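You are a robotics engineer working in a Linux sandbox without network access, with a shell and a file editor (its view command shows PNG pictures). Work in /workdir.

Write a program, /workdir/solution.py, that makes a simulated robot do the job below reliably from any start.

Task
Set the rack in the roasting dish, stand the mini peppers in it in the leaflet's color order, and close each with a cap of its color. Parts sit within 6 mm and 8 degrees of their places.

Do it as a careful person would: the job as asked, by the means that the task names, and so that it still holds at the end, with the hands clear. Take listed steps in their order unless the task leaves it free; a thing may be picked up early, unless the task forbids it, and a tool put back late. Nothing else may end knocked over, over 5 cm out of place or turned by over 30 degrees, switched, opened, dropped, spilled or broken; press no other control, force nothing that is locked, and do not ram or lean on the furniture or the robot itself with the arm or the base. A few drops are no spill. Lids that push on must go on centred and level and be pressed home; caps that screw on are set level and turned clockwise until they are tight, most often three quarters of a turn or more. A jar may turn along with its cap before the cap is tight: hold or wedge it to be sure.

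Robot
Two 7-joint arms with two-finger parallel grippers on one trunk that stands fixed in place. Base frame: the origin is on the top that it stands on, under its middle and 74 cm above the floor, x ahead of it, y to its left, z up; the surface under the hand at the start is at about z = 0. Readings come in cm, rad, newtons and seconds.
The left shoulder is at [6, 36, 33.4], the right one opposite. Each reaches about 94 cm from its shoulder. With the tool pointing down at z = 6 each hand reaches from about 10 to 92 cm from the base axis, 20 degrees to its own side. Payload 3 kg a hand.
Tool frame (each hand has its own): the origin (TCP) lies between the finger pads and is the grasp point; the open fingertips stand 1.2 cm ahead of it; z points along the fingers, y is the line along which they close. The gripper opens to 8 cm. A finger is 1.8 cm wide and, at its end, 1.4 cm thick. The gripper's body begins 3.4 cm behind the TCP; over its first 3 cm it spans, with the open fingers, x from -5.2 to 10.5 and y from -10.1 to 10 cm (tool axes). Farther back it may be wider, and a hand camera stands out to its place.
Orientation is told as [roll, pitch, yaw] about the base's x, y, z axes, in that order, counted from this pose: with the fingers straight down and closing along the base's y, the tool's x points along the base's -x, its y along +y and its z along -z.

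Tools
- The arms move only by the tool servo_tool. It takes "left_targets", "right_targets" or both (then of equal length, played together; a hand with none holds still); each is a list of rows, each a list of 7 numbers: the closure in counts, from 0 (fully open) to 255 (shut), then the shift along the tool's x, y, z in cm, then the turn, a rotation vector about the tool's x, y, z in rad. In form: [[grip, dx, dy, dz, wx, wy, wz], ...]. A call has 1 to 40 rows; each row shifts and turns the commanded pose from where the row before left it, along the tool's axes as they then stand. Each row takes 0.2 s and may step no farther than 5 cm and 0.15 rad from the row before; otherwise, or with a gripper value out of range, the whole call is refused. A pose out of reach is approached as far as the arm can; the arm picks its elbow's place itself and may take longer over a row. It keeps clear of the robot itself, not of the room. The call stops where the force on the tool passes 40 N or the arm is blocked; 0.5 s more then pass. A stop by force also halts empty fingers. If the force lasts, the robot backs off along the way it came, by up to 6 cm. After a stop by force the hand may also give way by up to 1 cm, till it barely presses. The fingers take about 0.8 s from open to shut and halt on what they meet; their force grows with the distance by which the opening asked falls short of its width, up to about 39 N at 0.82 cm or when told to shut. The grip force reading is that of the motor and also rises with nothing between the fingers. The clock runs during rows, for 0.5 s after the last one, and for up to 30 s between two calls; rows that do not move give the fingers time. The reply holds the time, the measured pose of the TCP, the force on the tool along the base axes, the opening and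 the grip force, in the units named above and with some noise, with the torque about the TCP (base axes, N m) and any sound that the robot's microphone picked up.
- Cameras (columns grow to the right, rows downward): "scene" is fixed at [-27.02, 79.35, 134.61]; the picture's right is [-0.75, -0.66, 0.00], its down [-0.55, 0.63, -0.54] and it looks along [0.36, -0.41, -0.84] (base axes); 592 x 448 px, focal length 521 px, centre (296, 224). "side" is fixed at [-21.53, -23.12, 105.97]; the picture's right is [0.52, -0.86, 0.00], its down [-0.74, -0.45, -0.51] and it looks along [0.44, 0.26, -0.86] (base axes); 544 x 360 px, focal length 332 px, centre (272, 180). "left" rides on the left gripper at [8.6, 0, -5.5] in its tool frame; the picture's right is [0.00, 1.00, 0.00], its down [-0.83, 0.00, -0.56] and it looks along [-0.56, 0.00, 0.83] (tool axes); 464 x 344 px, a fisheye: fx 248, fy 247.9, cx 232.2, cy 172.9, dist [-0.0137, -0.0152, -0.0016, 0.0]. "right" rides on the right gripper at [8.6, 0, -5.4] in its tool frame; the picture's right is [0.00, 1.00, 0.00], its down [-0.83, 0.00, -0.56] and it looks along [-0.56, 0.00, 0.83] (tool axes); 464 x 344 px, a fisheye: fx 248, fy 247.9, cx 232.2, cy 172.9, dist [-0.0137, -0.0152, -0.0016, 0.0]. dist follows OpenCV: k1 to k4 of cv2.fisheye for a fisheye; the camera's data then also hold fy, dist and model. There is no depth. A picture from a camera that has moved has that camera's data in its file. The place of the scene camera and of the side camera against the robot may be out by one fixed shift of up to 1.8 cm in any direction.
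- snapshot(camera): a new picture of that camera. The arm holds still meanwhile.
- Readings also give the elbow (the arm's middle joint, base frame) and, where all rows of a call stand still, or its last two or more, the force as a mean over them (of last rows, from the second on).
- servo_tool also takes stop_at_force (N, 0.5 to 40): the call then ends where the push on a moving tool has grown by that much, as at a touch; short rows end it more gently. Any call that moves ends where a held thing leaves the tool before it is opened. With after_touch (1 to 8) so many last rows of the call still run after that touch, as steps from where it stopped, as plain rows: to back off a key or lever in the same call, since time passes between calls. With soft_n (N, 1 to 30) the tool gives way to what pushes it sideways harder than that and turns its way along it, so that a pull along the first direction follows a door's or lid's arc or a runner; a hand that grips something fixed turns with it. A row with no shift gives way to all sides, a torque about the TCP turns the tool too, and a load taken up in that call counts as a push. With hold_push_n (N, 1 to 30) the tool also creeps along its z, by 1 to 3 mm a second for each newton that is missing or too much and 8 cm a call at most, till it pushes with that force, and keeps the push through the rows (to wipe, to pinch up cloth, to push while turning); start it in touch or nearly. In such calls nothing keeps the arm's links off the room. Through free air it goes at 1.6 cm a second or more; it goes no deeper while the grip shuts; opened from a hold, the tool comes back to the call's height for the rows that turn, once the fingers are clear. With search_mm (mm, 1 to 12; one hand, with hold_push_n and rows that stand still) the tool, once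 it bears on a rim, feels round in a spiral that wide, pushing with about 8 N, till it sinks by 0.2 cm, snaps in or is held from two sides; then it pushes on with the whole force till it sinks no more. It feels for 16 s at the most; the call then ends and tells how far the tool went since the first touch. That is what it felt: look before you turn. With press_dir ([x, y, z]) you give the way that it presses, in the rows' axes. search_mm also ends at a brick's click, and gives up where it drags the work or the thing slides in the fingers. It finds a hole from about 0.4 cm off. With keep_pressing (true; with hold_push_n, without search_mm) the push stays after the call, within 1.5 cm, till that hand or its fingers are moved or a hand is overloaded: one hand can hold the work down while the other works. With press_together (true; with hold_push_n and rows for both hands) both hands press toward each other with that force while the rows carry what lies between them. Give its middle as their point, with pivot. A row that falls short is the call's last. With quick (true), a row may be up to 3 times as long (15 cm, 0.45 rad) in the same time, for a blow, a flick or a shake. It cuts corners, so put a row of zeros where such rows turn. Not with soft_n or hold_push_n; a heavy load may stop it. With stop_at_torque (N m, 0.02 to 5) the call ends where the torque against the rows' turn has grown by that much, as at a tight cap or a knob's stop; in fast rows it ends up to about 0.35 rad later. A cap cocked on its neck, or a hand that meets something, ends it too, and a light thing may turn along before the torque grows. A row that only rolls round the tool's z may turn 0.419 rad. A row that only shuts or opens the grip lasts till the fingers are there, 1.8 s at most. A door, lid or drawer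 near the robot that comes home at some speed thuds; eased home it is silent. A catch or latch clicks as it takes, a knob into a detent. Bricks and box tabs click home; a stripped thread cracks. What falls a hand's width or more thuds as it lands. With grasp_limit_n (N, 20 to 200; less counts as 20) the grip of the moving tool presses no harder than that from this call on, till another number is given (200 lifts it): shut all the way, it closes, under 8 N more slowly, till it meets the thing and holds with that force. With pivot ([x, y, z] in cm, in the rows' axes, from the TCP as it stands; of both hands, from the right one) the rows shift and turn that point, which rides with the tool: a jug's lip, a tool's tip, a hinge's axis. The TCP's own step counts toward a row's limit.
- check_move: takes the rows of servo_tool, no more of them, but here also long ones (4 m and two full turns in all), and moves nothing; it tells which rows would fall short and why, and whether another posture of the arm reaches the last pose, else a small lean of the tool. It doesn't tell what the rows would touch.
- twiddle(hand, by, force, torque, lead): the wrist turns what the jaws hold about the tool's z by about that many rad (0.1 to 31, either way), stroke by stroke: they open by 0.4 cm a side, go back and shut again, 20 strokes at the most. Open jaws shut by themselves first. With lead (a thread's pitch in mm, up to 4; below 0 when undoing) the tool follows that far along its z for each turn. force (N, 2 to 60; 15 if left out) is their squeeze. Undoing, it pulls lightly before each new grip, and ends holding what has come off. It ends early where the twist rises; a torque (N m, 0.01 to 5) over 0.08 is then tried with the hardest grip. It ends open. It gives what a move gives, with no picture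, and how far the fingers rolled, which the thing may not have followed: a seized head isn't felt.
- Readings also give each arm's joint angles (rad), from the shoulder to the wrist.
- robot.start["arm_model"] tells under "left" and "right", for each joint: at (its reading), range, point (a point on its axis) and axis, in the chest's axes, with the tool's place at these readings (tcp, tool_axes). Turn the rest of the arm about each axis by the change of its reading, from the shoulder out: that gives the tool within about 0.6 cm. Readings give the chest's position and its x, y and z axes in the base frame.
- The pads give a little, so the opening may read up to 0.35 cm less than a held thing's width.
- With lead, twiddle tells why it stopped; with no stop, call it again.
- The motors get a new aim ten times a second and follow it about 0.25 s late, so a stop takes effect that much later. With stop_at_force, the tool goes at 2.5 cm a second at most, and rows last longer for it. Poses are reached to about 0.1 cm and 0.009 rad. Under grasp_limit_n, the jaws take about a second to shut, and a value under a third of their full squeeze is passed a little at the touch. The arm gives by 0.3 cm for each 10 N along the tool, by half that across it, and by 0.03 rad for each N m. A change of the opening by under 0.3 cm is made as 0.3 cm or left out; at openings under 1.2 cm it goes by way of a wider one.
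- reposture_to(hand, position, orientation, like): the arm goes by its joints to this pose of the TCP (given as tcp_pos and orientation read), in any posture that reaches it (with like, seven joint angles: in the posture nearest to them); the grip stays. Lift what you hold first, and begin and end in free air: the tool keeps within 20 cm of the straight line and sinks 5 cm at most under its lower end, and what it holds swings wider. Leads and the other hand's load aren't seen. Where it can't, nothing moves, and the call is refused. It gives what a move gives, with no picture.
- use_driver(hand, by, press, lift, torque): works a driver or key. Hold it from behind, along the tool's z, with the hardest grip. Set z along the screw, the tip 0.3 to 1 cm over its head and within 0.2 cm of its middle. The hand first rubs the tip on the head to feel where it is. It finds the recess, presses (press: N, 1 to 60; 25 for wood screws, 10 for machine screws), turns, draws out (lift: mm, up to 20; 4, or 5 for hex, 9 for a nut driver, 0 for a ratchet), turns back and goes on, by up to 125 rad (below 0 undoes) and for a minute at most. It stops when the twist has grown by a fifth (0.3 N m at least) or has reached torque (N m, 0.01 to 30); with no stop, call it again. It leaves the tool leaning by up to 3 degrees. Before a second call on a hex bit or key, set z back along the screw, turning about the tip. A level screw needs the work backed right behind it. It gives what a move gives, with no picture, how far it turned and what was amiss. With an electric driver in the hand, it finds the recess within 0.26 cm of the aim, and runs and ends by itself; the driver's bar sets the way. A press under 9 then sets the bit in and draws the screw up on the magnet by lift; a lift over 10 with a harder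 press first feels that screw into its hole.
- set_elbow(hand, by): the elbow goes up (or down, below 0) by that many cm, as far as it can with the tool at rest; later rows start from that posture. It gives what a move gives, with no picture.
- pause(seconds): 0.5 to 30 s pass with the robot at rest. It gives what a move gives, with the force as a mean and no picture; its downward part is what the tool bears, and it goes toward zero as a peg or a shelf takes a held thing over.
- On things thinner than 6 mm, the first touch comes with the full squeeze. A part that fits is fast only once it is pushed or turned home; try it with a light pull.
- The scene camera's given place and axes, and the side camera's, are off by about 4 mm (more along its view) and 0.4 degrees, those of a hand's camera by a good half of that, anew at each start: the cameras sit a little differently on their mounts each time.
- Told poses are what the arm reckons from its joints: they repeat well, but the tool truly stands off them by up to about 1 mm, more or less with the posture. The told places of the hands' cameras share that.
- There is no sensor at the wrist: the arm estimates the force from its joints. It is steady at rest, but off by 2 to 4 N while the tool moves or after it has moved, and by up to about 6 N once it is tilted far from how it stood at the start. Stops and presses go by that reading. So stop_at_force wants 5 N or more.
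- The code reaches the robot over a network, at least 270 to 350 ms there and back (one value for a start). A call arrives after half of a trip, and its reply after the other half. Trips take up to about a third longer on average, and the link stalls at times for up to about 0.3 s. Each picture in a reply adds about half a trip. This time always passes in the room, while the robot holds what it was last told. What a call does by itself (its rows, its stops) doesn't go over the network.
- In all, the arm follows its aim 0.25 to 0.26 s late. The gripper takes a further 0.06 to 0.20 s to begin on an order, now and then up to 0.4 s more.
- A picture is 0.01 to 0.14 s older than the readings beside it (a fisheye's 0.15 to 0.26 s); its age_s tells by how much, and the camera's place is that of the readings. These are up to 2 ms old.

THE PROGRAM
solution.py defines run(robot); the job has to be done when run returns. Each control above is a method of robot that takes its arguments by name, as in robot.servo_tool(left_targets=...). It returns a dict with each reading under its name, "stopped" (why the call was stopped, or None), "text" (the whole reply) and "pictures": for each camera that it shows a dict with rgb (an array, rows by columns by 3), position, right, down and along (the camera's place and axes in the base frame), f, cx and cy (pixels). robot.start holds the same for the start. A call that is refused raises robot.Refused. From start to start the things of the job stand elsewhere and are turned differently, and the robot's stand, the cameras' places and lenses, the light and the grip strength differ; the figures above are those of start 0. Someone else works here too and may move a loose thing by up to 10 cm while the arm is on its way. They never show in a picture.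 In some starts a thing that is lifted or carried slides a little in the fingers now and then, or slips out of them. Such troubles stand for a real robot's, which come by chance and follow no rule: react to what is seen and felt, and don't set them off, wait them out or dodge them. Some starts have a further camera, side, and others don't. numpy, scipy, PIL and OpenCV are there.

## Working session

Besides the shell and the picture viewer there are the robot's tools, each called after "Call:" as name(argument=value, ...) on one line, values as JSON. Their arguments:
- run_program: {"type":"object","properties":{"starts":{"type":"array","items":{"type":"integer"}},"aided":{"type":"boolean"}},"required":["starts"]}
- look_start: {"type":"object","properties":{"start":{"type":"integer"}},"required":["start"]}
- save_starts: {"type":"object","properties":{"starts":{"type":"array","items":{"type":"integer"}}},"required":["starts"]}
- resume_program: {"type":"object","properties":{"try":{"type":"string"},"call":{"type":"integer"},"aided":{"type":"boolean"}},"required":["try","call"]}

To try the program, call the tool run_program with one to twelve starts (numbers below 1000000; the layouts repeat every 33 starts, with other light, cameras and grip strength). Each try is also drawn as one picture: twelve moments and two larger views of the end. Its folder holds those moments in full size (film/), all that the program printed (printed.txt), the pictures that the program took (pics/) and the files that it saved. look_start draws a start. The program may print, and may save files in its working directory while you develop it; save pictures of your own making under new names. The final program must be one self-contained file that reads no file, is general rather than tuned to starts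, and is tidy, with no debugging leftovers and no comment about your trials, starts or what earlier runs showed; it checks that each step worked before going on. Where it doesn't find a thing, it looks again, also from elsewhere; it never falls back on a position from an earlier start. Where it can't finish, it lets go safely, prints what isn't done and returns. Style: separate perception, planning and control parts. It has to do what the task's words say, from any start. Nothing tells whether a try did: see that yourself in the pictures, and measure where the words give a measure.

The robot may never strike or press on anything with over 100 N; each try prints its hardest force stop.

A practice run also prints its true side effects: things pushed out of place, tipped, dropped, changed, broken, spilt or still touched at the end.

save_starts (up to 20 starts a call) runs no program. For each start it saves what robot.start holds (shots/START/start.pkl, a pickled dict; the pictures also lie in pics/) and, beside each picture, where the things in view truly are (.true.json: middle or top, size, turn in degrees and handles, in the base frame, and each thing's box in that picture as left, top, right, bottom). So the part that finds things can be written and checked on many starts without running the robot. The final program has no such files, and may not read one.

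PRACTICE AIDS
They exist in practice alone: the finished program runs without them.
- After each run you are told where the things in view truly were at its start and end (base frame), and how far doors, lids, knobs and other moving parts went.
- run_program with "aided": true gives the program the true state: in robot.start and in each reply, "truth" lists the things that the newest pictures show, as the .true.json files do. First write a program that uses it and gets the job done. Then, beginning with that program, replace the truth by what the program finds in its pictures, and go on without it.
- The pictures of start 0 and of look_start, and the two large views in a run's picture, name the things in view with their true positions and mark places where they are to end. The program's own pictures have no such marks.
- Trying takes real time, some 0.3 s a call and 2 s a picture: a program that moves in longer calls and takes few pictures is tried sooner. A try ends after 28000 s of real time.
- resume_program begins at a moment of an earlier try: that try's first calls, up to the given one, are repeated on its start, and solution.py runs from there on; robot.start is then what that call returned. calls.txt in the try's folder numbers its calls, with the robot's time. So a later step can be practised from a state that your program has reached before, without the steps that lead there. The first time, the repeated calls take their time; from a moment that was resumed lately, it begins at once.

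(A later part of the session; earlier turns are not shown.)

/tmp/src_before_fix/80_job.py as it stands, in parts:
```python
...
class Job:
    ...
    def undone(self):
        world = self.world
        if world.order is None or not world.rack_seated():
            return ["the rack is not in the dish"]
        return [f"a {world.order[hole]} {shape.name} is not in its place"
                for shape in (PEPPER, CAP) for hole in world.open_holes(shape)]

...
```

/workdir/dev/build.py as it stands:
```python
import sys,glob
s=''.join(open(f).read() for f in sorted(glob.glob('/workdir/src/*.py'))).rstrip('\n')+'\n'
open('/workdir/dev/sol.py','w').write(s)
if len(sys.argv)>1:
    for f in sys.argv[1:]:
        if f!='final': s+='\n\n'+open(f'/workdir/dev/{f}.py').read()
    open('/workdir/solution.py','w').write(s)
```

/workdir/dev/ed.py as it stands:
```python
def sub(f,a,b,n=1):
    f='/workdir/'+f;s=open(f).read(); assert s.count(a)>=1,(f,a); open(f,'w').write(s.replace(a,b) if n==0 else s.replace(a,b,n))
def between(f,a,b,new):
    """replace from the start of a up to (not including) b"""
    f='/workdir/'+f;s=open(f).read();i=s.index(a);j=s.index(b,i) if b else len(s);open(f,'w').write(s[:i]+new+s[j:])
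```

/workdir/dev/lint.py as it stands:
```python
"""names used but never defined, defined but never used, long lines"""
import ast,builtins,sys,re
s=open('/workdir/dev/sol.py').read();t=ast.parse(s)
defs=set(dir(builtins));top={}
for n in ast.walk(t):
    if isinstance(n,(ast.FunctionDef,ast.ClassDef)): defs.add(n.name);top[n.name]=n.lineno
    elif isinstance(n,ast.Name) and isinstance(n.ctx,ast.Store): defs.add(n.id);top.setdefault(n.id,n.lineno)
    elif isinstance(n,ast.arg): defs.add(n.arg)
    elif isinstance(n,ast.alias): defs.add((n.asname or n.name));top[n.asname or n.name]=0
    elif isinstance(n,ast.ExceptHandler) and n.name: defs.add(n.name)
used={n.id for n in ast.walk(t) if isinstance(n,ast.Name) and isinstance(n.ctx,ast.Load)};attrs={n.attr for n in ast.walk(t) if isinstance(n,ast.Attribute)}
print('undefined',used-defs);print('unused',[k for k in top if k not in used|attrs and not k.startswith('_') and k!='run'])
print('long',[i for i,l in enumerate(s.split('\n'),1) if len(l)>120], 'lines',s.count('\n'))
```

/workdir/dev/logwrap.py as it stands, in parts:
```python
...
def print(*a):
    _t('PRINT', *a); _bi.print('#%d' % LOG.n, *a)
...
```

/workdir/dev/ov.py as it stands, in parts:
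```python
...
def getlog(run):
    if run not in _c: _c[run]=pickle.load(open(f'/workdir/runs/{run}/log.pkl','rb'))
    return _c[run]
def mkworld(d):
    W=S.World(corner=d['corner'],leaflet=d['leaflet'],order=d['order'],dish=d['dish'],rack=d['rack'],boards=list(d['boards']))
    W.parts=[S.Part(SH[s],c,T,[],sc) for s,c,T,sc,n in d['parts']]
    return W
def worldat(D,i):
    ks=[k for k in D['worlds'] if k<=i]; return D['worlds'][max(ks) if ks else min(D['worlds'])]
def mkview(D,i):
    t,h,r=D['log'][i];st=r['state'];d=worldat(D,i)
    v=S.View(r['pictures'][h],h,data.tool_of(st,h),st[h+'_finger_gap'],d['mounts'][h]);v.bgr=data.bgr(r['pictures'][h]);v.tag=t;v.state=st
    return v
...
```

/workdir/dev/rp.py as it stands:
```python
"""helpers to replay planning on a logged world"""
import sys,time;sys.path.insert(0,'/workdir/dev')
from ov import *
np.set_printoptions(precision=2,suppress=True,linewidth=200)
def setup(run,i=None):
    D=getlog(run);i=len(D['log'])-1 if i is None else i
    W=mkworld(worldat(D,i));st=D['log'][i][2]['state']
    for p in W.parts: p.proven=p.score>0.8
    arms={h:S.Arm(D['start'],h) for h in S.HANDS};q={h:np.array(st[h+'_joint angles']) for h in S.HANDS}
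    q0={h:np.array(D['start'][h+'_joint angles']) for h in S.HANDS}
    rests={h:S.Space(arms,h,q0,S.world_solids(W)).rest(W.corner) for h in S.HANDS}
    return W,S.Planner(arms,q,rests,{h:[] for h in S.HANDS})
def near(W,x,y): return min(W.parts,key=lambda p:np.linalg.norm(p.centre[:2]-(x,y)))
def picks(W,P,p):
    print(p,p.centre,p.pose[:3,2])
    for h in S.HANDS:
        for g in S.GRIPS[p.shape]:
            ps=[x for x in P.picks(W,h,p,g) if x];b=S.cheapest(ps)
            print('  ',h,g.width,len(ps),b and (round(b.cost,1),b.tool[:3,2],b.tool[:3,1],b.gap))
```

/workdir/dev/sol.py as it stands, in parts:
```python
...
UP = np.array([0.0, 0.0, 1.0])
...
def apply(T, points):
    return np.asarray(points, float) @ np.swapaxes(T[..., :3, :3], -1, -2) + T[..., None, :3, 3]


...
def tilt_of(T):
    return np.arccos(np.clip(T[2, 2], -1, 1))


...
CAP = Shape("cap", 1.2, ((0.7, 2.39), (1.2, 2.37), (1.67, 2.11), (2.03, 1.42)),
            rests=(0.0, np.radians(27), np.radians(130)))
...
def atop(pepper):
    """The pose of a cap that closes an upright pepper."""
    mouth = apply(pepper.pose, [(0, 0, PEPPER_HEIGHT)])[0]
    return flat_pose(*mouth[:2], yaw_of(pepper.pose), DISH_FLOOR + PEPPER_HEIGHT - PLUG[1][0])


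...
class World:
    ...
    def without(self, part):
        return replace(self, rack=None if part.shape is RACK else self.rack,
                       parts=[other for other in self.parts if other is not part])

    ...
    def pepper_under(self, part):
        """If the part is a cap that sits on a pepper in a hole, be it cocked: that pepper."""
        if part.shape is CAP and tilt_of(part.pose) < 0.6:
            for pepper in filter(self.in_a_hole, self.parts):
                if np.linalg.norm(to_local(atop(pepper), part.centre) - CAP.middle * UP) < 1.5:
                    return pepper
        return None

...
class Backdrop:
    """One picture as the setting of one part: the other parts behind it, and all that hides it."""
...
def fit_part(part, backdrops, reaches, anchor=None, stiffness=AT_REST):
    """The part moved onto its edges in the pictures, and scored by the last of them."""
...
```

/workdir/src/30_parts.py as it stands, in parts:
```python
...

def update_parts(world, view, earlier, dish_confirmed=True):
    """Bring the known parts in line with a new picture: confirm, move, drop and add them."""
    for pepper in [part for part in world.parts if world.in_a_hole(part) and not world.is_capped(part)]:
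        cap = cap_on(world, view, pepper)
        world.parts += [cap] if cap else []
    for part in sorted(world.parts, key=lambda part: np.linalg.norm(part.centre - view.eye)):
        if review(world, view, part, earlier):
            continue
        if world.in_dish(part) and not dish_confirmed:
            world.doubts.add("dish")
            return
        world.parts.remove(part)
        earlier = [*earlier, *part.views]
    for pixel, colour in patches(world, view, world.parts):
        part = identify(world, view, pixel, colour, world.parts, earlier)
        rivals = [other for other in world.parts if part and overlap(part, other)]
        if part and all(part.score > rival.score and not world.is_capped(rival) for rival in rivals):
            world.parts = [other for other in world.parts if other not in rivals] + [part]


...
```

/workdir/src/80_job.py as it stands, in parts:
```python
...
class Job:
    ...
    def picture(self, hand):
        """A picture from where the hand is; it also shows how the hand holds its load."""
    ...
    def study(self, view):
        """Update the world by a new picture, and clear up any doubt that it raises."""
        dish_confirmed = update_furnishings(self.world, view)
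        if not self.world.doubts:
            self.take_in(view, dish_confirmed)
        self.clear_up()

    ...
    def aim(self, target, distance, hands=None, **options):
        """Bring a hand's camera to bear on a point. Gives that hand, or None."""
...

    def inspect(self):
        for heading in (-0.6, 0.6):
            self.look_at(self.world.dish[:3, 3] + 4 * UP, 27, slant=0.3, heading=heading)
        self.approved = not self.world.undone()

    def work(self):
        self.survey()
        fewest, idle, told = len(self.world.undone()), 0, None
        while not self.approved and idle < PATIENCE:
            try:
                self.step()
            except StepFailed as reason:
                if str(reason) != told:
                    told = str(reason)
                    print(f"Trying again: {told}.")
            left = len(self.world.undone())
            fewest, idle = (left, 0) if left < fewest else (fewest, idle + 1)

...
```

View /workdir/view/a.png

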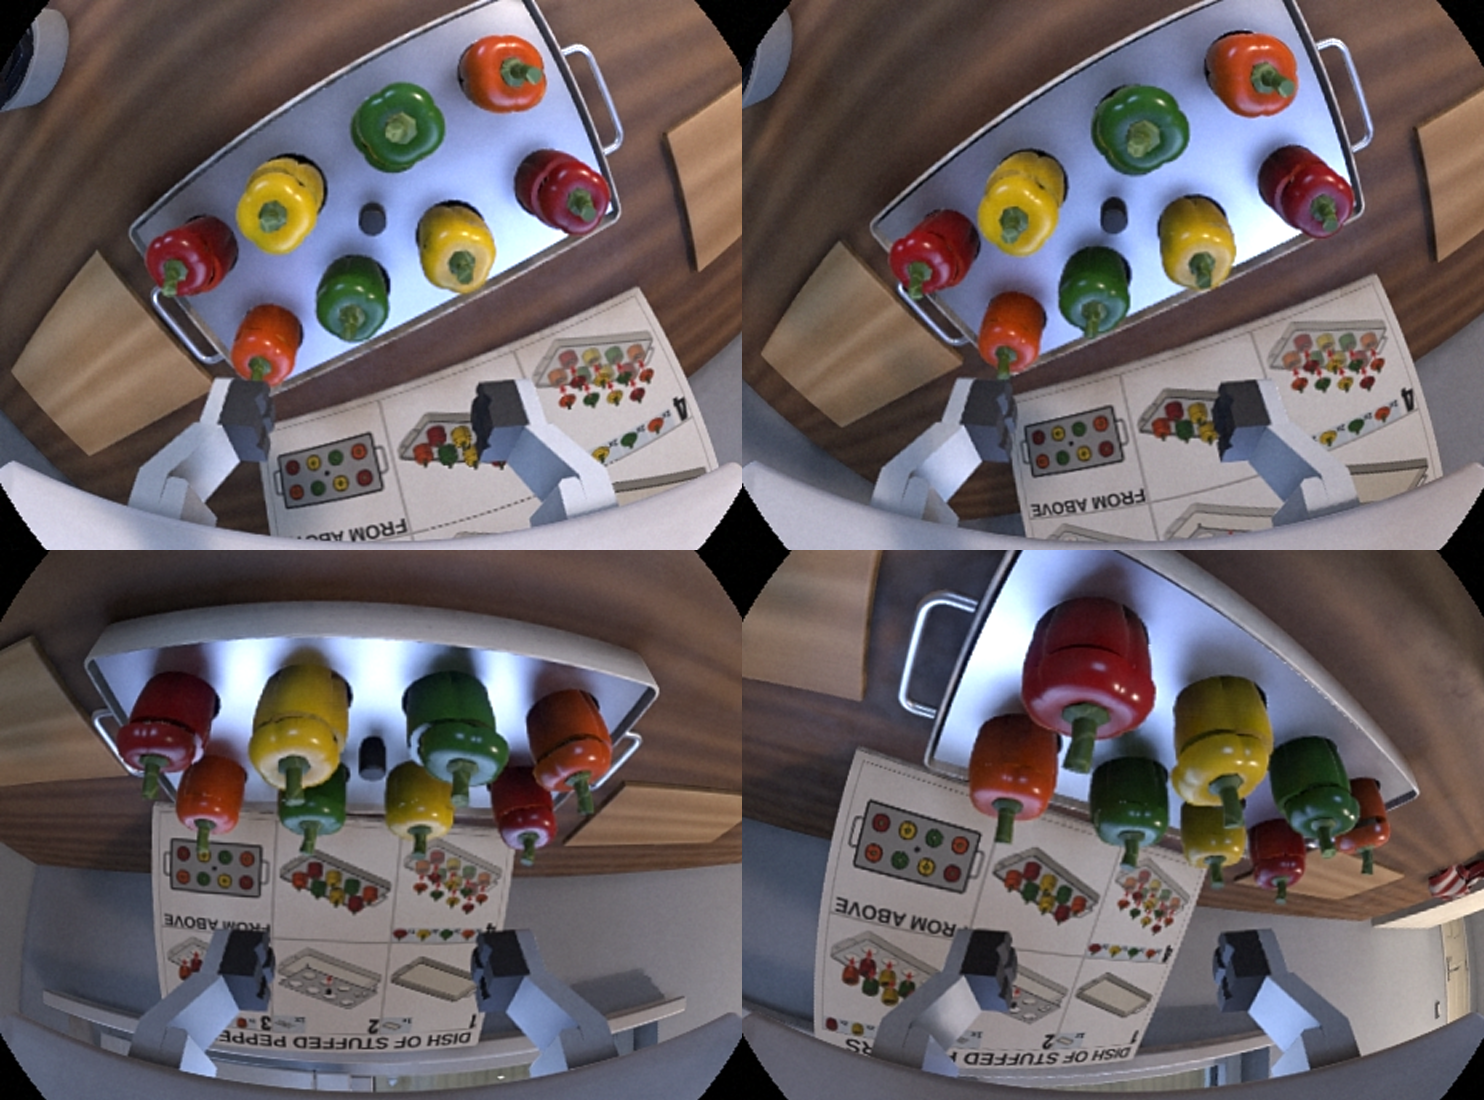

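```bash
cd /workdir/dev && export OMP_NUM_THREADS=1 && cat > q.py <<'EOF'
from rp import *
S.cocked_if_off=lambda p,T:T
sets={'now':[1,3],'s.7':[6,8],'s1':[11,13],'mix':[1,13],'mix3':[2,11,13],'w':[0,12,14],'top+front':[2,12]}
rows=[]
for run in ('023_start34','023_start41','023_start47'):
    D=getlog(run);n=len(D['log']);W=mkworld(worldat(D,n-1));V=[mkview(D,i) for i in range(n-23,n)]
    tr=[x for t,h,r in D['log'][-23:] for x in r['truth'] if 'cap' in x['name']]
    for cap in [p for p in W.parts if W.pepper_under(p)]:
        pep=W.pepper_under(cap);t=[x for x in tr if np.linalg.norm(np.subtract(x['centre'],cap.centre)[:2])<1.5]
        out=[]
        for k,idx in sets.items():
            others=W.without(cap).parts
            b=[S.Backdrop(W,V[i],cap,others) for i in idx]
            f=S.fit_part(S.replace(cap,pose=S.atop(pep)),b,(0.8,0.5,0.4,0.3))
            m=f.centre-S.apply(S.atop(pep),[S.CAP.middle*S.UP])[0]
            out.append('%.2f %+.2f %2.0f'%(np.linalg.norm(m[:2]),m[2],np.degrees(S.tilt_of(f.pose))))
        rows.append((t[0]['tilt'] if t else -1,run[-2:],cap.colour[:3],' | '.join(out)))
print(list(sets))
for r in sorted(rows): print('%2d'%r[0],*r[1:])
EOF
python3 q.py
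```

```text
['now', 's.7', 's1', 'mix', 'mix3', 'w', 'top+front']
-1 34 red 0.59 +0.11  1 | 0.43 +0.11  0 | 0.39 +0.25  4 | 0.42 +0.22  1 | 0.55 +0.34  4 | 0.58 +0.27  2 | 0.55 +0.14  1
-1 41 red 0.46 +0.17  1 | 0.40 +0.25  0 | 0.28 +0.36  1 | 0.42 +0.28  0 | 0.31 +0.47  2 | 0.47 +0.36  2 | 0.37 +0.38  1
-1 47 red 0.23 +0.07  1 | 0.20 +0.11  1 | 0.19 +0.02  2 | 0.20 +0.07  0 | 0.25 -0.00  2 | 0.22 +0.05  1 | 0.18 +0.07  0
 0 34 gre 0.19 +0.01  0 | 0.11 +0.04  0 | 0.05 +0.01  0 | 0.16 +0.00  1 | 0.08 +0.00  0 | 0.25 +0.04  0 | 0.13 -0.05  0
 0 34 ora 0.03 +0.01  1 | 0.05 +0.07  1 | 0.08 -0.02  1 | 0.01 -0.05  1 | 0.01 -0.03  1 | 0.07 -0.03  0 | 0.10 -0.12  1
 0 34 yel 0.16 -0.06  1 | 0.15 -0.06  2 | 0.09 -0.04  2 | 0.13 -0.03  2 | 0.13 -0.03  4 | 0.15 +0.02  2 | 0.21 +0.01  2
 0 41 ora 0.02 +0.02  1 | 0.04 +0.04  1 | 0.19 +0.13  1 | 0.03 +0.07  1 | 0.16 +0.15  1 | 0.13 +0.08  1 | 0.04 +0.02  0
 0 41 ora 0.13 +0.04  1 | 0.14 +0.05  1 | 0.14 +0.08  1 | 0.13 +0.05  1 | 0.15 +0.08  1 | 0.16 +0.02  1 | 0.15 -0.02  1
 0 41 red 0.23 -0.00  1 | 0.23 +0.05  1 | 0.23 +0.06  2 | 0.27 +0.05  1 | 0.25 +0.08  2 | 0.30 +0.12  1 | 0.20 +0.02  1
 0 41 yel 0.14 -0.04  2 | 0.13 -0.06  3 | 0.13 +0.08  3 | 0.16 +0.05  3 | 0.18 +0.09  4 | 0.11 +0.02  3 | 0.21 +0.05  2
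 0 47 gre 0.14 -0.02  0 | 0.05 +0.04  0 | 0.15 -0.03  1 | 0.17 +0.02  1 | 0.03 -0.03  1 | 0.09 +0.06  0 | 0.19 +0.04  0
 0 47 red 0.25 +0.07  2 | 0.25 +0.11  1 | 0.26 -0.00  2 | 0.29 +0.02  2 | 0.28 +0.02  2 | 0.26 +0.05  2 | 0.28 +0.02  1
 9 34 yel 0.31 +0.16  0 | 0.29 +0.30  1 | 0.28 +0.29  2 | 0.33 +0.31  2 | 0.31 +0.28  2 | 0.30 +0.44  2 | 0.35 +0.18  1
 9 41 gre 0.47 +0.02  1 | 0.46 +0.10  1 | 0.48 +0.24  0 | 0.49 +0.15  0 | 0.41 +0.28  1 | 0.43 +0.25  1 | 0.31 +0.10  0
 9 41 yel 0.26 +0.21  1 | 0.23 +0.26  3 | 0.26 +0.35  3 | 0.24 +0.36  2 | 0.23 +0.37  3 | 0.25 +0.45  3 | 0.25 +0.25  2
 9 47 ora 0.44 +0.20  1 | 0.43 +0.27  1 | 0.45 +0.34  2 | 0.43 +0.33  2 | 0.44 +0.37  4 | 0.47 +0.38  3 | 0.34 +0.37  2
10 34 ora 0.07 +0.02  2 | 0.15 +0.11  2 | 0.31 +0.30  2 | 0.17 +0.22  2 | 0.29 +0.35  5 | 0.36 +0.35  3 | 0.11 +0.17  3
10 34 red 0.50 +0.19  0 | 0.40 +0.23  1 | 0.28 +0.25  1 | 0.44 +0.22  1 | 0.40 +0.31  1 | 0.61 +0.26  2 | 0.49 +0.09  1
10 47 gre 0.56 +0.17  1 | 0.52 +0.25  1 | 0.47 +0.29  1 | 0.52 +0.37  1 | 0.51 +0.37  1 | 0.51 +0.47  1 | 0.51 +0.36  1
10 47 yel 0.42 +0.13  1 | 0.47 +0.20  2 | 0.43 +0.14  1 | 0.46 +0.20  1 | 0.44 +0.20  3 | 0.42 +0.25  2 | 0.39 +0.13  2
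10 47 yel 0.53 +0.21  1 | 0.47 +0.26  2 | 0.51 +0.33  3 | 0.50 +0.36  3 | 0.50 +0.35  4 | 0.53 +0.37  3 | 0.48 +0.35  2
11 34 gre 0.62 +0.19  0 | 0.55 +0.09  1 | 0.53 +0.33  1 | 0.58 +0.37  1 | 0.59 +0.47  2 | 0.55 +0.41  1 | 0.60 +0.32  1
11 41 gre 0.72 +0.19  1 | 0.60 +0.10  1 | 0.45 +0.28  1 | 0.68 +0.37  1 | 0.62 +0.48  1 | 0.58 +0.42  1 | 0.61 +0.33  1
13 47 ora 0.18 +0.01  1 | 0.16 +0.06  1 | 0.34 +0.23  1 | 0.26 +0.22  1 | 0.31 +0.29  3 | 0.48 +0.33  4 | 0.19 +0.15  1
```

```bash
cd /workdir && sh dev/hits.sh runs/022* runs/023*; cat dev/hits.sh; cat src/35_eyes.py | sed -n 95,170p
```

```text
023_start41 #280 servo left [42.39,71.84,11.77] STOP stopped in row 6 (left hand): the held thing left the tool
023_start47 #138 repos right [32.81,-32.89,15.31] dq[-0.4,-0.4,-0.0,0.5,-0.1,-0.0,-0.4] STOP stopped (right hand): the held thing left the tool
#!/bin/bash
# contacts, sounds and unusual stops of runs
for r in "$@"; do r=${r#runs/}; awk -v r=$r '/ (repos|servo) /{last=$0} /TEXT/ && !/^#[0-9]+ t[0-9]+ c[0-9]+ TEXT \[.hardest[^,]*,[^,]*\]$/{print r, last, $0} /STOP/ && !/as much as was asked/{print r, $0}' /workdir/runs/$r/trace.txt | sed -E "s/ t[0-9]+ c[0-9]+ +/ /g; s/, /,/g; s/gap [0-9.]+ F \[[^]]*\]//; s/,'hardest.*//; s/; the commanded.*//; s/\(the readings.*//; s/ +/ /g" | cut -c1-170 | head -${N:-6}; done
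    """Find the rack near its last place, be it on something. Gives whether it had stayed."""
    if any(map(world.in_a_hole, world.parts)):
        return find_dish_again(world, view)
    x, y, yaw = *world.rack[:2, 3], yaw_of(world.rack)
    starts = [world.rack, locate(RACK_EDGES, [view], spots_round(world.rack))[0], raised(world.dish, DISH_FLOOR)]
    starts += [flat_pose(x + dx, y + dy, yaw, z) for dx, dy, z in grid((-2, 0, 2), (-2, 0, 2), (0.5, 3.0))]
    fits = [refine_outline(RACK_EDGES_ANYWHERE, [view], T, ANYHOW, (1.5, 1.5, 1.0, 0.7, 0.5, 0.3))
            for T in starts if T is not None]
    rack = max(fits, key=partial(support, RACK_EDGES_ANYWHERE, [view]))
    if support(RACK_EDGES_ANYWHERE, [view], rack) < GOOD_SUPPORT:
        return False
    if tilt_of(rack) < 0.03 and rack[2, 3] < 0.9:
        level = DISH_FLOOR * within(world.dish, (2.0, 2.0), rack[:3, 3])
        rack = refine_outline(RACK_EDGES_ANYWHERE, [view], flat_pose(*rack[:2, 3], yaw_of(rack), level))
    moved, world.rack = shift_between(rack, world.rack) > 0.8, rack
    return not moved


def find_in_hand(world, view, part):
    """A carried part as the picture of the hand that holds it shows it; it may have slid or swung."""
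    if part.shape is RACK:
        stiffness = springs((0.4, 0.4, 0.4), (0.05, 0.05, 0.1))

        def fit(start):
            T = refine_outline(RACK_EDGES_ANYWHERE, [view], start, stiffness, (1.0, 0.7, 0.5, 0.3, 0.2, 0.2))
            return replace(part, pose=T, score=support(RACK_EDGES_ANYWHERE, [view], T))

        return best_after_slides(fit, view.tool, part.pose, (0, 0.6), (0, -0.12, 0.12), enough=0.8)

    stiffness = springs((0.3, 0.1, 0.3), (0.1, 0.25, 0.1), view.tool[:3, :3])
    spin = np.r_[0, 0, 0, part.pose[:3, 2]]
    stiffness -= 0.98 * np.outer(stiffness @ spin, stiffness @ spin) / (spin @ stiffness @ spin)
    backdrop = Backdrop(replace(world, rack=None), view, part, world.parts)

    def fit(start):
        reaches = (0.8, 0.6, 0.4, 0.3, 0.2, 0.2)
        return fit_part(replace(part, pose=start), [backdrop], reaches, lambda _: start, stiffness)

    drops = (0, 0.7, 1.4, 2.1) if part.shape is PEPPER else (0, 0.5)
    seen = best_after_slides(fit, view.tool, part.pose, drops, (0, -0.3, 0.3), enough=0.9)
    seen.add_tint(backdrop.tint(seen) * (seen.score > FAIR_MATCH))
    return seen


def best_after_slides(fit, tool, T, drops, swings, enough):
    """The fit from a held pose or, if clearly better, from where a slide in the fingers would leave it."""
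    best = None
    for swing, drop in grid(swings, drops):
        seen = fit(raised(tool @ pose(rotation=turn((0, 1, 0), swing)) @ np.linalg.inv(tool) @ T, -drop))
        if best is None or seen.score > best.score + 0.05:
            best = seen
        if best.score > enough:
            break
    return best


def clings(world, view, part):
    """Whether a part that was let go is still where the hand held it, on one finger or the other."""
    backdrop = Backdrop(replace(world, rack=None), view, part, [])
    return part.shape is not RACK and any(
        backdrop.match(replace(part, pose=pose(side * view.tool[:3, 1]) @ part.pose)) > 0.6 for side in (-0.6, 0, 0.6))


def mark_carried(view, part):
    """Rule the carried part out of a picture, so that it isn't taken for something on the table."""
    points = grid(*[(-half - 0.3, half + 0.3) for half in RACK_HALF], (0, RACK_TOP))
    if part.shape is RACK:
        points = apply(part.pose, np.linspace(points[:, None], points[None], 9).reshape(-1, 3))
    else:
        points = part.centre + 1.15 * (body_points(part) - part.centre)
    if view.faces(part.centre):
        view.fill(view.carried, points, 1)
```

```bash
cd /workdir && cat > dev/x.py <<'EOF'
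from ed import *
between('src/80_job.py',"    def inspect(self):","    def work(self):",'''    def inspect(self):
        """Check the filled dish from low down, where a cocked cap shows best, and from above."""
        views = []
        for slant, heading in ((1.0, -0.6), (1.0, 0.6), (0.3, 0.0)):
            hand = self.aim(self.world.dish[:3, 3] + 5 * UP, 25, slant=slant, heading=heading)
            views += [self.picture(hand)] if hand else []
        if views:
            self.study(views[-1])
            check_caps(self.world, views)
        self.approved = not self.world.undone()

''')
sub('src/30_parts.py',"def update_parts(world",'''def check_caps(world, views):
    """Fit each cap that sits on a pepper anew, to all the pictures at once."""
    for cap in filter(world.pepper_under, world.parts):
        backdrops = [Backdrop(world, view, cap, world.without(cap).parts) for view in views]
        seen = fit_part(replace(cap, pose=atop(world.pepper_under(cap))), backdrops, (0.8, 0.5, 0.4, 0.3))
        cap.pose, cap.views = seen.pose, seen.views


def update_parts(world''')
EOF
cd dev && python3 x.py && cd .. && grep -h -A1 "as much as was asked" runs/01[5-9]*/trace.txt | grep -v "^--" | sed -E 's/ t[0-9]+ c[0-9]+ +/ /; s/STOP.*//' | cut -c1-130 | head -60; grep -c "release .* cap" runs/01[5-9]*/trace.txt | awk -F: '{s+=$2} END{print s}'
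```

```text
#47 servo left [26.23, 19.53, 4.82] gap 1.76 F [0.4, -0.2, -0.1] {'stop_at_force': 8.0}  
#47 release steel rack c[26.2, 19.65, 2.82] tilt0 s0.86 v0 UNPROVEN
#240 servo left [31.79, 31.39, 4.95] gap 4.79 F [0.3, -1.4, 5.9] {'stop_at_force': 8.0}  
#240 release red pepper c[31.22, 31.26, 3.65] tilt0 s0.96 v1
#255 servo left [31.38, 22.6, 4.87] gap 4.73 F [-0.7, -1.1, 3.1] {'stop_at_force': 8.0}  
#255 release yellow pepper c[30.63, 23.34, 3.57] tilt0 s0.95 v1
#269 servo left [30.2, 15.26, 4.89] gap 4.84 F [-0.9, 0.0, 1.7] {'stop_at_force': 8.0}  
#269 release green pepper c[30.06, 15.36, 3.34] tilt0 s0.98 v1
#307 servo left [29.78, 7.42, 4.86] gap 4.83 F [-1.2, -2.5, 3.2] {'stop_at_force': 8.0}  
#307 release orange pepper c[29.63, 7.25, 3.29] tilt0 s0.98 v1
#109 servo left [26.69, 11.58, 5.01] gap 4.77 F [-0.3, -0.5, 2.6] {'stop_at_force': 8.0}  
#109 release green pepper c[26.69, 11.62, 3.43] tilt0 s0.97 v1
#141 servo right [26.12, 3.57, 4.77] gap 4.66 F [0.7, -0.7, 1.1] {'stop_at_force': 8.0}  
#141 release yellow pepper c[26.06, 3.66, 3.44] tilt0 s0.97 v1
#207 servo right [43.49, -31.93, 2.93] gap 4.64 F [-1.7, -1.0, 0.7] {'stop_at_force': 8.0}  
#207 release yellow pepper c[43.94, -31.91, 2.64] tilt85 s0.99 v1
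#252 servo right [35.52, 11.11, 4.91] gap 4.66 F [-0.7, -0.3, 1.7] {'stop_at_force': 8.0}  
#252 release yellow pepper c[35.35, 10.97, 3.49] tilt0 s0.98 v1
#84 servo right [21.45, 26.68, 4.8] gap 4.72 F [1.3, 1.0, 2.4] {'stop_at_force': 8.0}  
#84 release green pepper c[21.14, 27.11, 3.45] tilt0 s0.99 v1
#132 servo left [29.93, 19.02, 4.77] gap 4.75 F [0.7, -0.2, 1.7] {'stop_at_force': 8.0}  
#132 release green pepper c[29.76, 19.2, 3.35] tilt0 s0.99 v1
#168 servo right [38.25, -12.39, 3.53] gap 4.57 F [0.4, 0.5, 1.7] {'stop_at_force': 8.0}  
#168 release yellow pepper c[37.96, -12.0, 3.19] tilt14 s0.94 v1
#183 servo right [29.79, 27.12, 4.72] gap 4.63 F [0.4, 0.2, 2.2] {'stop_at_force': 8.0}  
#183 release yellow pepper c[29.71, 27.16, 3.42] tilt0 s0.96 v1
#197 servo left [34.6, -8.28, 5.28] gap 4.84 F [1.0, -1.0, 0.2] {'stop_at_force': 8.0}  
#197 release green pepper c[33.97, -8.02, 3.98] tilt0 s0.97 v1
#276 servo left [37.18, 28.97, 4.76] gap 4.82 F [-1.0, -0.7, 0.9] {'stop_at_force': 8.0}  
#276 release yellow pepper c[37.29, 28.92, 3.36] tilt0 s0.90 v1
#321 servo left [28.72, 20.64, 7.42] gap 4.47 F [0.6, -0.9, 1.0] {'stop_at_force': 8.0}  
#321 release yellow cap c[29.04, 20.64, 6.79] tilt0 s0.85 v1
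#148 servo left [34.87, 15.23, 4.93] gap 4.73 F [-0.2, 0.1, 0.4] {'stop_at_force': 8.0}  
#148 release green pepper c[34.87, 15.47, 3.47] tilt0 s0.91 v1
#163 servo left [26.83, 5.88, 4.97] gap 4.81 F [-0.7, 0.8, 0.9] {'stop_at_force': 8.0}  
#163 release red pepper c[26.52, 6.83, 3.44] tilt0 s0.96 v1
#177 servo left [35.4, 7.5, 4.83] gap 4.79 F [0.4, 0.1, 0.6] {'stop_at_force': 8.0}  
#177 release orange pepper c[35.21, 7.35, 3.33] tilt0 s0.92 v1
#237 servo left [33.97, 31.27, 7.63] gap 4.5 F [0.9, -0.5, 0.7] {'stop_at_force': 8.0}  
#237 release red cap c[34.05, 31.44, 6.91] tilt0 s0.91 v1
#303 servo left [26.4, 6.79, 7.36] gap 4.55 F [-0.2, 0.5, -1.0] {'stop_at_force': 8.0}  
#303 release red cap c[26.62, 6.86, 6.84] tilt0 s0.94 v1
#97 servo right [22.46, 23.72, 4.94] gap 4.83 F [0.8, -0.2, 0.3] {'stop_at_force': 8.0}  
#97 release green pepper c[22.15, 23.98, 3.44] tilt0 s0.99 v1
#126 servo right [21.83, 16.13, 4.84] gap 4.8 F [-0.2, 1.0, 0.2] {'stop_at_force': 8.0}  
#126 release yellow pepper c[21.74, 16.13, 3.34] tilt0 s0.97 v1
#178 servo left [30.47, 15.17, 4.65] gap 4.67 F [-0.7, -1.7, 2.4] {'stop_at_force': 8.0}  
#178 release green pepper c[30.34, 15.34, 3.37] tilt0 s0.93 v1
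#252 servo right [31.68, -14.17, 4.68] gap 4.9 F [-0.5, -0.1, 1.0] {'stop_at_force': 8.0}  
#252 release red pepper c[32.16, -14.04, 3.62] tilt85 s0.92 v1
#336 servo left [21.25, 7.9, 4.94] gap 4.82 F [-1.3, -0.1, 4.4] {'stop_at_force': 8.0}  
#336 release red pepper c[21.34, 7.89, 3.34] tilt0 s0.93 v1
#402 servo left [31.37, 31.25, 7.57] gap 4.49 F [0.2, -1.2, 4.0] {'stop_at_force': 8.0}  
#402 release red cap c[31.56, 31.34, 6.88] tilt0 s0.89 v1
#457 servo left [52.54, 46.89, 2.26] gap 6.98 F [-1.4, -2.5, 1.5] {'stop_at_force': 8.0}  
#458 servo left [52.53, 46.88, 2.25] gap 4.5 F [-0.3, -1.5, 1.8] {'grasp_limit_n': 20}  
#123 servo left [35.81, 37.2, 4.97] gap 4.78 F [1.1, 1.1, -1.4] {'stop_at_force': 8.0}  
#123 release red pepper c[35.54, 36.96, 3.47] tilt0 s0.92 v1
#224 servo left [35.66, 28.98, 4.87] gap 4.71 F [0.1, 0.5, -1.0] {'stop_at_force': 8.0}  
#224 release yellow pepper c[35.63, 28.78, 3.4] tilt0 s0.97 v1
259
```

```bash
cd /workdir && python3 dev/build.py cock logwrap && python3 dev/lint.py
```

```text
undefined set()
unused []
long [] lines 2488
```

Call:
run_program(starts=[36,60,45], aided=true)

```text
start 36: the program ran to its end; ended at 933 s after 437 calls; force stops 0; side effects: none; picture: runs/024_start36/film.png
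truly, at the start (base frame, cm): cream roasting dish middle [30.3, 18.4, 1.7], turned -83.0 degrees; steel pepper rack middle [28.5, 63.0, 2.5], turned -92.0 degrees; red mini pepper middle [24.7, -22.2, 3.8], turned -7.0 degrees; red pepper cap middle [54.0, 54.9, 2.9], turned -86.0 degrees; yellow mini pepper middle [28.8, -10.1, 3.8], turned 171.0 degrees; yellow pepper cap middle [46.6, 46.7, 2.9], turned -46.0 degrees; green mini pepper middle [44.2, -38.7, 2.3], turned 66.0 degrees; green pepper cap middle [44.8, 73.3, 2.9], turned -128.0 degrees; orange mini pepper middle [17.0, -24.9, 2.8], turned -12.0 degrees; orange pepper cap middle [53.5, 62.6, 2.9], turned 34.0 degrees; orange mini pepper middle [33.6, -19.7, 3.8], turned 10.0 degrees; orange pepper cap middle [54.5, 47.2, 2.9], turned 74.0 degrees; green mini pepper middle [16.4, -11.4, 2.8], turned -80.0 degrees; green pepper cap middle [46.1, 54.4, 2.9], turned 114.0 degrees; yellow mini pepper middle [20.8, -37.1, 3.8], turned -79.0 degrees; yellow pepper cap middle [52.8, 76.7, 2.3], turned 114.0 degrees
truly, at the end (base frame, cm): cream roasting dish middle [30.3, 18.4, 1.7], turned -83.0 degrees; steel pepper rack middle [30.3, 18.6, 2.9], turned -83.0 degrees; red mini pepper middle [32.8, 31.1, 3.2], turned -13.0 degrees; red pepper cap middle [27.3, 6.1, 7.3], turned 176.0 degrees; yellow mini pepper middle [26.5, 14.0, 3.2], turned 145.0 degrees; yellow pepper cap middle [26.6, 13.9, 7.3], turned -64.0 degrees; green mini pepper middle [25.7, 22.0, 3.2], turned 130.0 degrees; green pepper cap middle [35.2, 15.0, 7.3], turned -106.0 degrees; orange mini pepper middle [36.1, 7.4, 3.2], turned -52.0 degrees; orange pepper cap middle [36.2, 7.4, 7.3], turned -69.0 degrees; orange mini pepper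 middle [24.5, 29.7, 3.2], turned -2.0 degrees; orange pepper cap middle [24.5, 29.6, 7.3], turned -40.0 degrees; green mini pepper middle [35.2, 15.0, 3.2], turned -11.0 degrees; green pepper cap middle [25.8, 21.9, 7.3], turned 6.0 degrees; yellow mini pepper middle [34.0, 23.3, 3.2], turned 166.0 degrees; yellow pepper cap middle [34.0, 23.3, 7.3], turned 124.0 degrees
#274 Trying again: the red cap need not go there after all.
#437 The job is done.
cpu 96 pics 97 t 933.0

start 60: the program ran to its end; ended at 900 s after 421 calls; force stops 0; side effects: none; picture: runs/024_start60/film.png
truly, at the start (base frame, cm): cream roasting dish middle [31.3, 19.0, 1.7], turned -86.0 degrees; steel pepper rack middle [27.3, 60.4, 2.5], turned -97.0 degrees; red mini pepper middle [25.1, -10.8, 3.8], turned 73.0 degrees; red pepper cap middle [57.5, 54.4, 2.4], turned -173.0 degrees; yellow mini pepper middle [37.9, -6.4, 3.8], turned 8.0 degrees; yellow pepper cap middle [44.0, 46.9, 2.9], turned -50.0 degrees; green mini pepper middle [36.6, -45.4, 2.3], turned -12.0 degrees; green pepper cap middle [43.4, 72.1, 2.9], turned 75.0 degrees; orange mini pepper middle [24.7, -26.5, 3.8], turned -15.0 degrees; orange pepper cap middle [51.9, 62.4, 2.9], turned 30.0 degrees; orange mini pepper middle [35.9, -15.0, 3.8], turned 52.0 degrees; orange pepper cap middle [52.4, 43.8, 2.9], turned -13.0 degrees; green mini pepper middle [15.5, -21.6, 2.8], turned -122.0 degrees; green pepper cap middle [44.0, 54.6, 2.9], turned 110.0 degrees; yellow mini pepper middle [22.1, -38.1, 3.8], turned -177.0 degrees; yellow pepper cap middle [52.7, 76.4, 2.3], turned -110.0 degrees
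truly, at the end (base frame, cm): cream roasting dish middle [31.3, 19.0, 1.7], turned -86.0 degrees; steel pepper rack middle [31.3, 18.9, 2.9], turned -86.0 degrees; red mini pepper middle [34.7, 31.2, 3.2], turned 26.0 degrees; red pepper cap middle [28.0, 6.6, 7.3], turned 6.0 degrees; yellow mini pepper middle [27.2, 14.6, 3.2], turned 152.0 degrees; yellow pepper cap middle [35.1, 23.4, 7.3], turned -146.0 degrees; green mini pepper middle [35.9, 15.4, 3.2], turned -152.0 degrees; green pepper cap middle [35.8, 15.4, 7.3], turned 54.0 degrees; orange mini pepper middle [26.1, 30.6, 3.2], turned -61.0 degrees; orange pepper cap middle [26.0, 30.6, 7.3], turned -33.0 degrees; orange mini pepper middle [36.3, 7.4, 3.2], turned 57.0 degrees; orange pepper cap middle [36.4, 7.4, 7.3], turned -155.0 degrees; green mini pepper middle [26.8, 22.5, 3.2], turned -167.0 degrees; green pepper cap middle [26.7, 22.5, 7.3], turned -20.0 degrees; yellow mini pepper middle [35.1, 23.2, 3.2], turned 68.0 degrees; yellow pepper cap middle [27.2, 14.6, 7.3], turned -27.0 degrees
#421 The job is done.
cpu 98 pics 96 t 900.0

start 45: the program ran to its end; ended at 884 s after 433 calls; force stops 0; side effects: none; picture: runs/024_start45/film.png
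truly, at the start (base frame, cm): cream roasting dish middle [31.4, 15.9, 1.7], turned -89.0 degrees; steel pepper rack middle [27.6, 56.1, 2.5], turned -84.0 degrees; red mini pepper middle [17.3, -8.1, 2.8], turned -91.0 degrees; red pepper cap middle [52.9, 53.5, 2.9], turned -91.0 degrees; yellow mini pepper middle [28.4, -8.8, 3.8], turned 6.0 degrees; yellow pepper cap middle [44.8, 46.0, 2.9], turned -51.0 degrees; green mini pepper middle [34.9, -46.1, 2.3], turned -174.0 degrees; green pepper cap middle [45.4, 69.2, 2.9], turned -11.0 degrees; orange mini pepper middle [24.7, -26.5, 3.8], turned -15.0 degrees; orange pepper cap middle [55.4, 62.5, 2.9], turned -92.0 degrees; orange mini pepper middle [37.0, -18.3, 3.8], turned 10.0 degrees; orange pepper cap middle [52.7, 45.8, 2.9], turned 69.0 degrees; green mini pepper middle [16.1, -22.2, 2.8], turned -62.0 degrees; green pepper cap middle [45.0, 53.7, 2.9], turned 109.0 degrees; yellow mini pepper middle [21.4, -36.6, 3.8], turned 21.0 degrees; yellow pepper cap middle [55.9, 75.1, 2.1], turned -56.0 degrees
truly, at the end (base frame, cm): cream roasting dish middle [31.4, 15.9, 1.7], turned -89.0 degrees; steel pepper rack middle [31.3, 15.9, 2.9], turned -90.0 degrees; red mini pepper middle [35.4, 28.1, 3.2], turned -91.0 degrees; red pepper cap middle [27.4, 3.7, 7.3], turned 94.0 degrees; yellow mini pepper middle [35.6, 20.1, 3.2], turned -16.0 degrees; yellow pepper cap middle [27.0, 11.9, 7.3], turned -133.0 degrees; green mini pepper middle [35.8, 11.9, 3.2], turned 46.0 degrees; green pepper cap middle [26.9, 19.9, 7.3], turned -131.0 degrees; orange mini pepper middle [27.1, 27.6, 3.2], turned -72.0 degrees; orange pepper cap middle [35.9, 4.1, 7.3], turned -131.0 degrees; orange mini pepper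 middle [35.7, 4.1, 3.2], turned 21.0 degrees; orange pepper cap middle [27.0, 27.5, 7.3], turned -148.0 degrees; green mini pepper middle [26.9, 19.9, 3.2], turned -149.0 degrees; green pepper cap middle [36.0, 11.8, 7.3], turned 83.0 degrees; yellow mini pepper middle [27.0, 11.9, 3.2], turned 7.0 degrees; yellow pepper cap middle [35.6, 20.0, 7.3], turned 135.0 degrees
#433 The job is done.
cpu 102 pics 99 t 884.3
```

```bash
cd /workdir && bash dev/hits.sh runs/024*; for r in runs/024*; do echo $r; grep -c "take .* cap .*tilt16" $r/trace.txt; done; cd dev; OMP_NUM_THREADS=1 python3 judge.py ../runs/024* 2>&1 | tail; cat judge.py
```

```text
runs/024_start36
7
runs/024_start45
5
runs/024_start60
5
Traceback (most recent call last):
  File "/workdir/dev/judge.py", line 21, in <module>
    for r in sys.argv[1:]: judge(r.replace('runs/',''))
                           ~~~~~^^^^^^^^^^^^^^^^^^^^^^^
  File "/workdir/dev/judge.py", line 6, in judge
    D=getlog(run);T=None
  File "/workdir/dev/ov.py", line 8, in getlog
    if run not in _c: _c[run]=pickle.load(open(f'/workdir/runs/{run}/log.pkl','rb'))
                                          ~~~~^^^^^^^^^^^^^^^^^^^^^^^^^^^^^^^^^^^^^
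FileNotFoundError: [Errno 2] No such file or directory: '/workdir/runs/../024_start36/log.pkl'
"""errors at the end of aided runs, from the truth in the last pictures"""
import sys;sys.path.insert(0,'/workdir/dev')
from ov import *
np.set_printoptions(precision=2,suppress=True,linewidth=200)
def judge(run):
    D=getlog(run);T=None
    for t,h,r in D['log'][::-1][:4]:
        if r.get('truth') and (T is None or len(r['truth'])>len(T)): T=r['truth']
    if not T: return print(run,'no truth')
    d=worldat(D,len(D['log']));g=lambda n:[t for t in T if n in t['name']]
    def P(t,ref):
        y=np.radians(t['yaw']);e=(S.yaw_of(ref)-y+np.pi/2)%np.pi-np.pi/2
        return S.flat_pose(*t['centre'][:2],y+np.clip(e,-0.0087,0.0087))
    dish,rack=P(g('dish')[0],d['dish']),P(g('rack')[0],d['rack'])
    def miss(F,ts): return np.array([np.linalg.norm(S.to_local(F,t['centre'])[:2]-S.HOLES,axis=1).min() for t in ts])
    pe,ca=g('mini'),g('cap');rel=np.array([min(np.linalg.norm(np.subtract(c['centre'],p['centre'])[:2]) for p in pe) for c in ca])
    f=lambda a:'%.2f/%.2f'%(np.median(a),a.max()) if len(a) else '-'
    print(run,'rack',S.to_local(dish,rack[:3,3])[:2],'%.1f'%np.degrees(S.yaw_of(np.linalg.inv(dish)@rack)),'| n',len(pe),len(ca),'pepper/rack',f(miss(rack,pe)),'/dish',f(miss(dish,pe)),'| cap/pepper',f(rel[rel<3]),'/rack',f(miss(rack,ca)),'/dish',f(miss(dish,ca)),
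      'z',sorted({t['centre'][2] for t in pe+ca}),'tilt',max(t['tilt'] for t in pe+ca),'dish err',S.to_local(dish,d['dish'][:3,3])[:2])
if __name__=='__main__':
    for r in sys.argv[1:]: judge(r.replace('runs/',''))
```

```bash
cd /workdir && python3 dev/build.py logwrap
```

```text
(no output)
```

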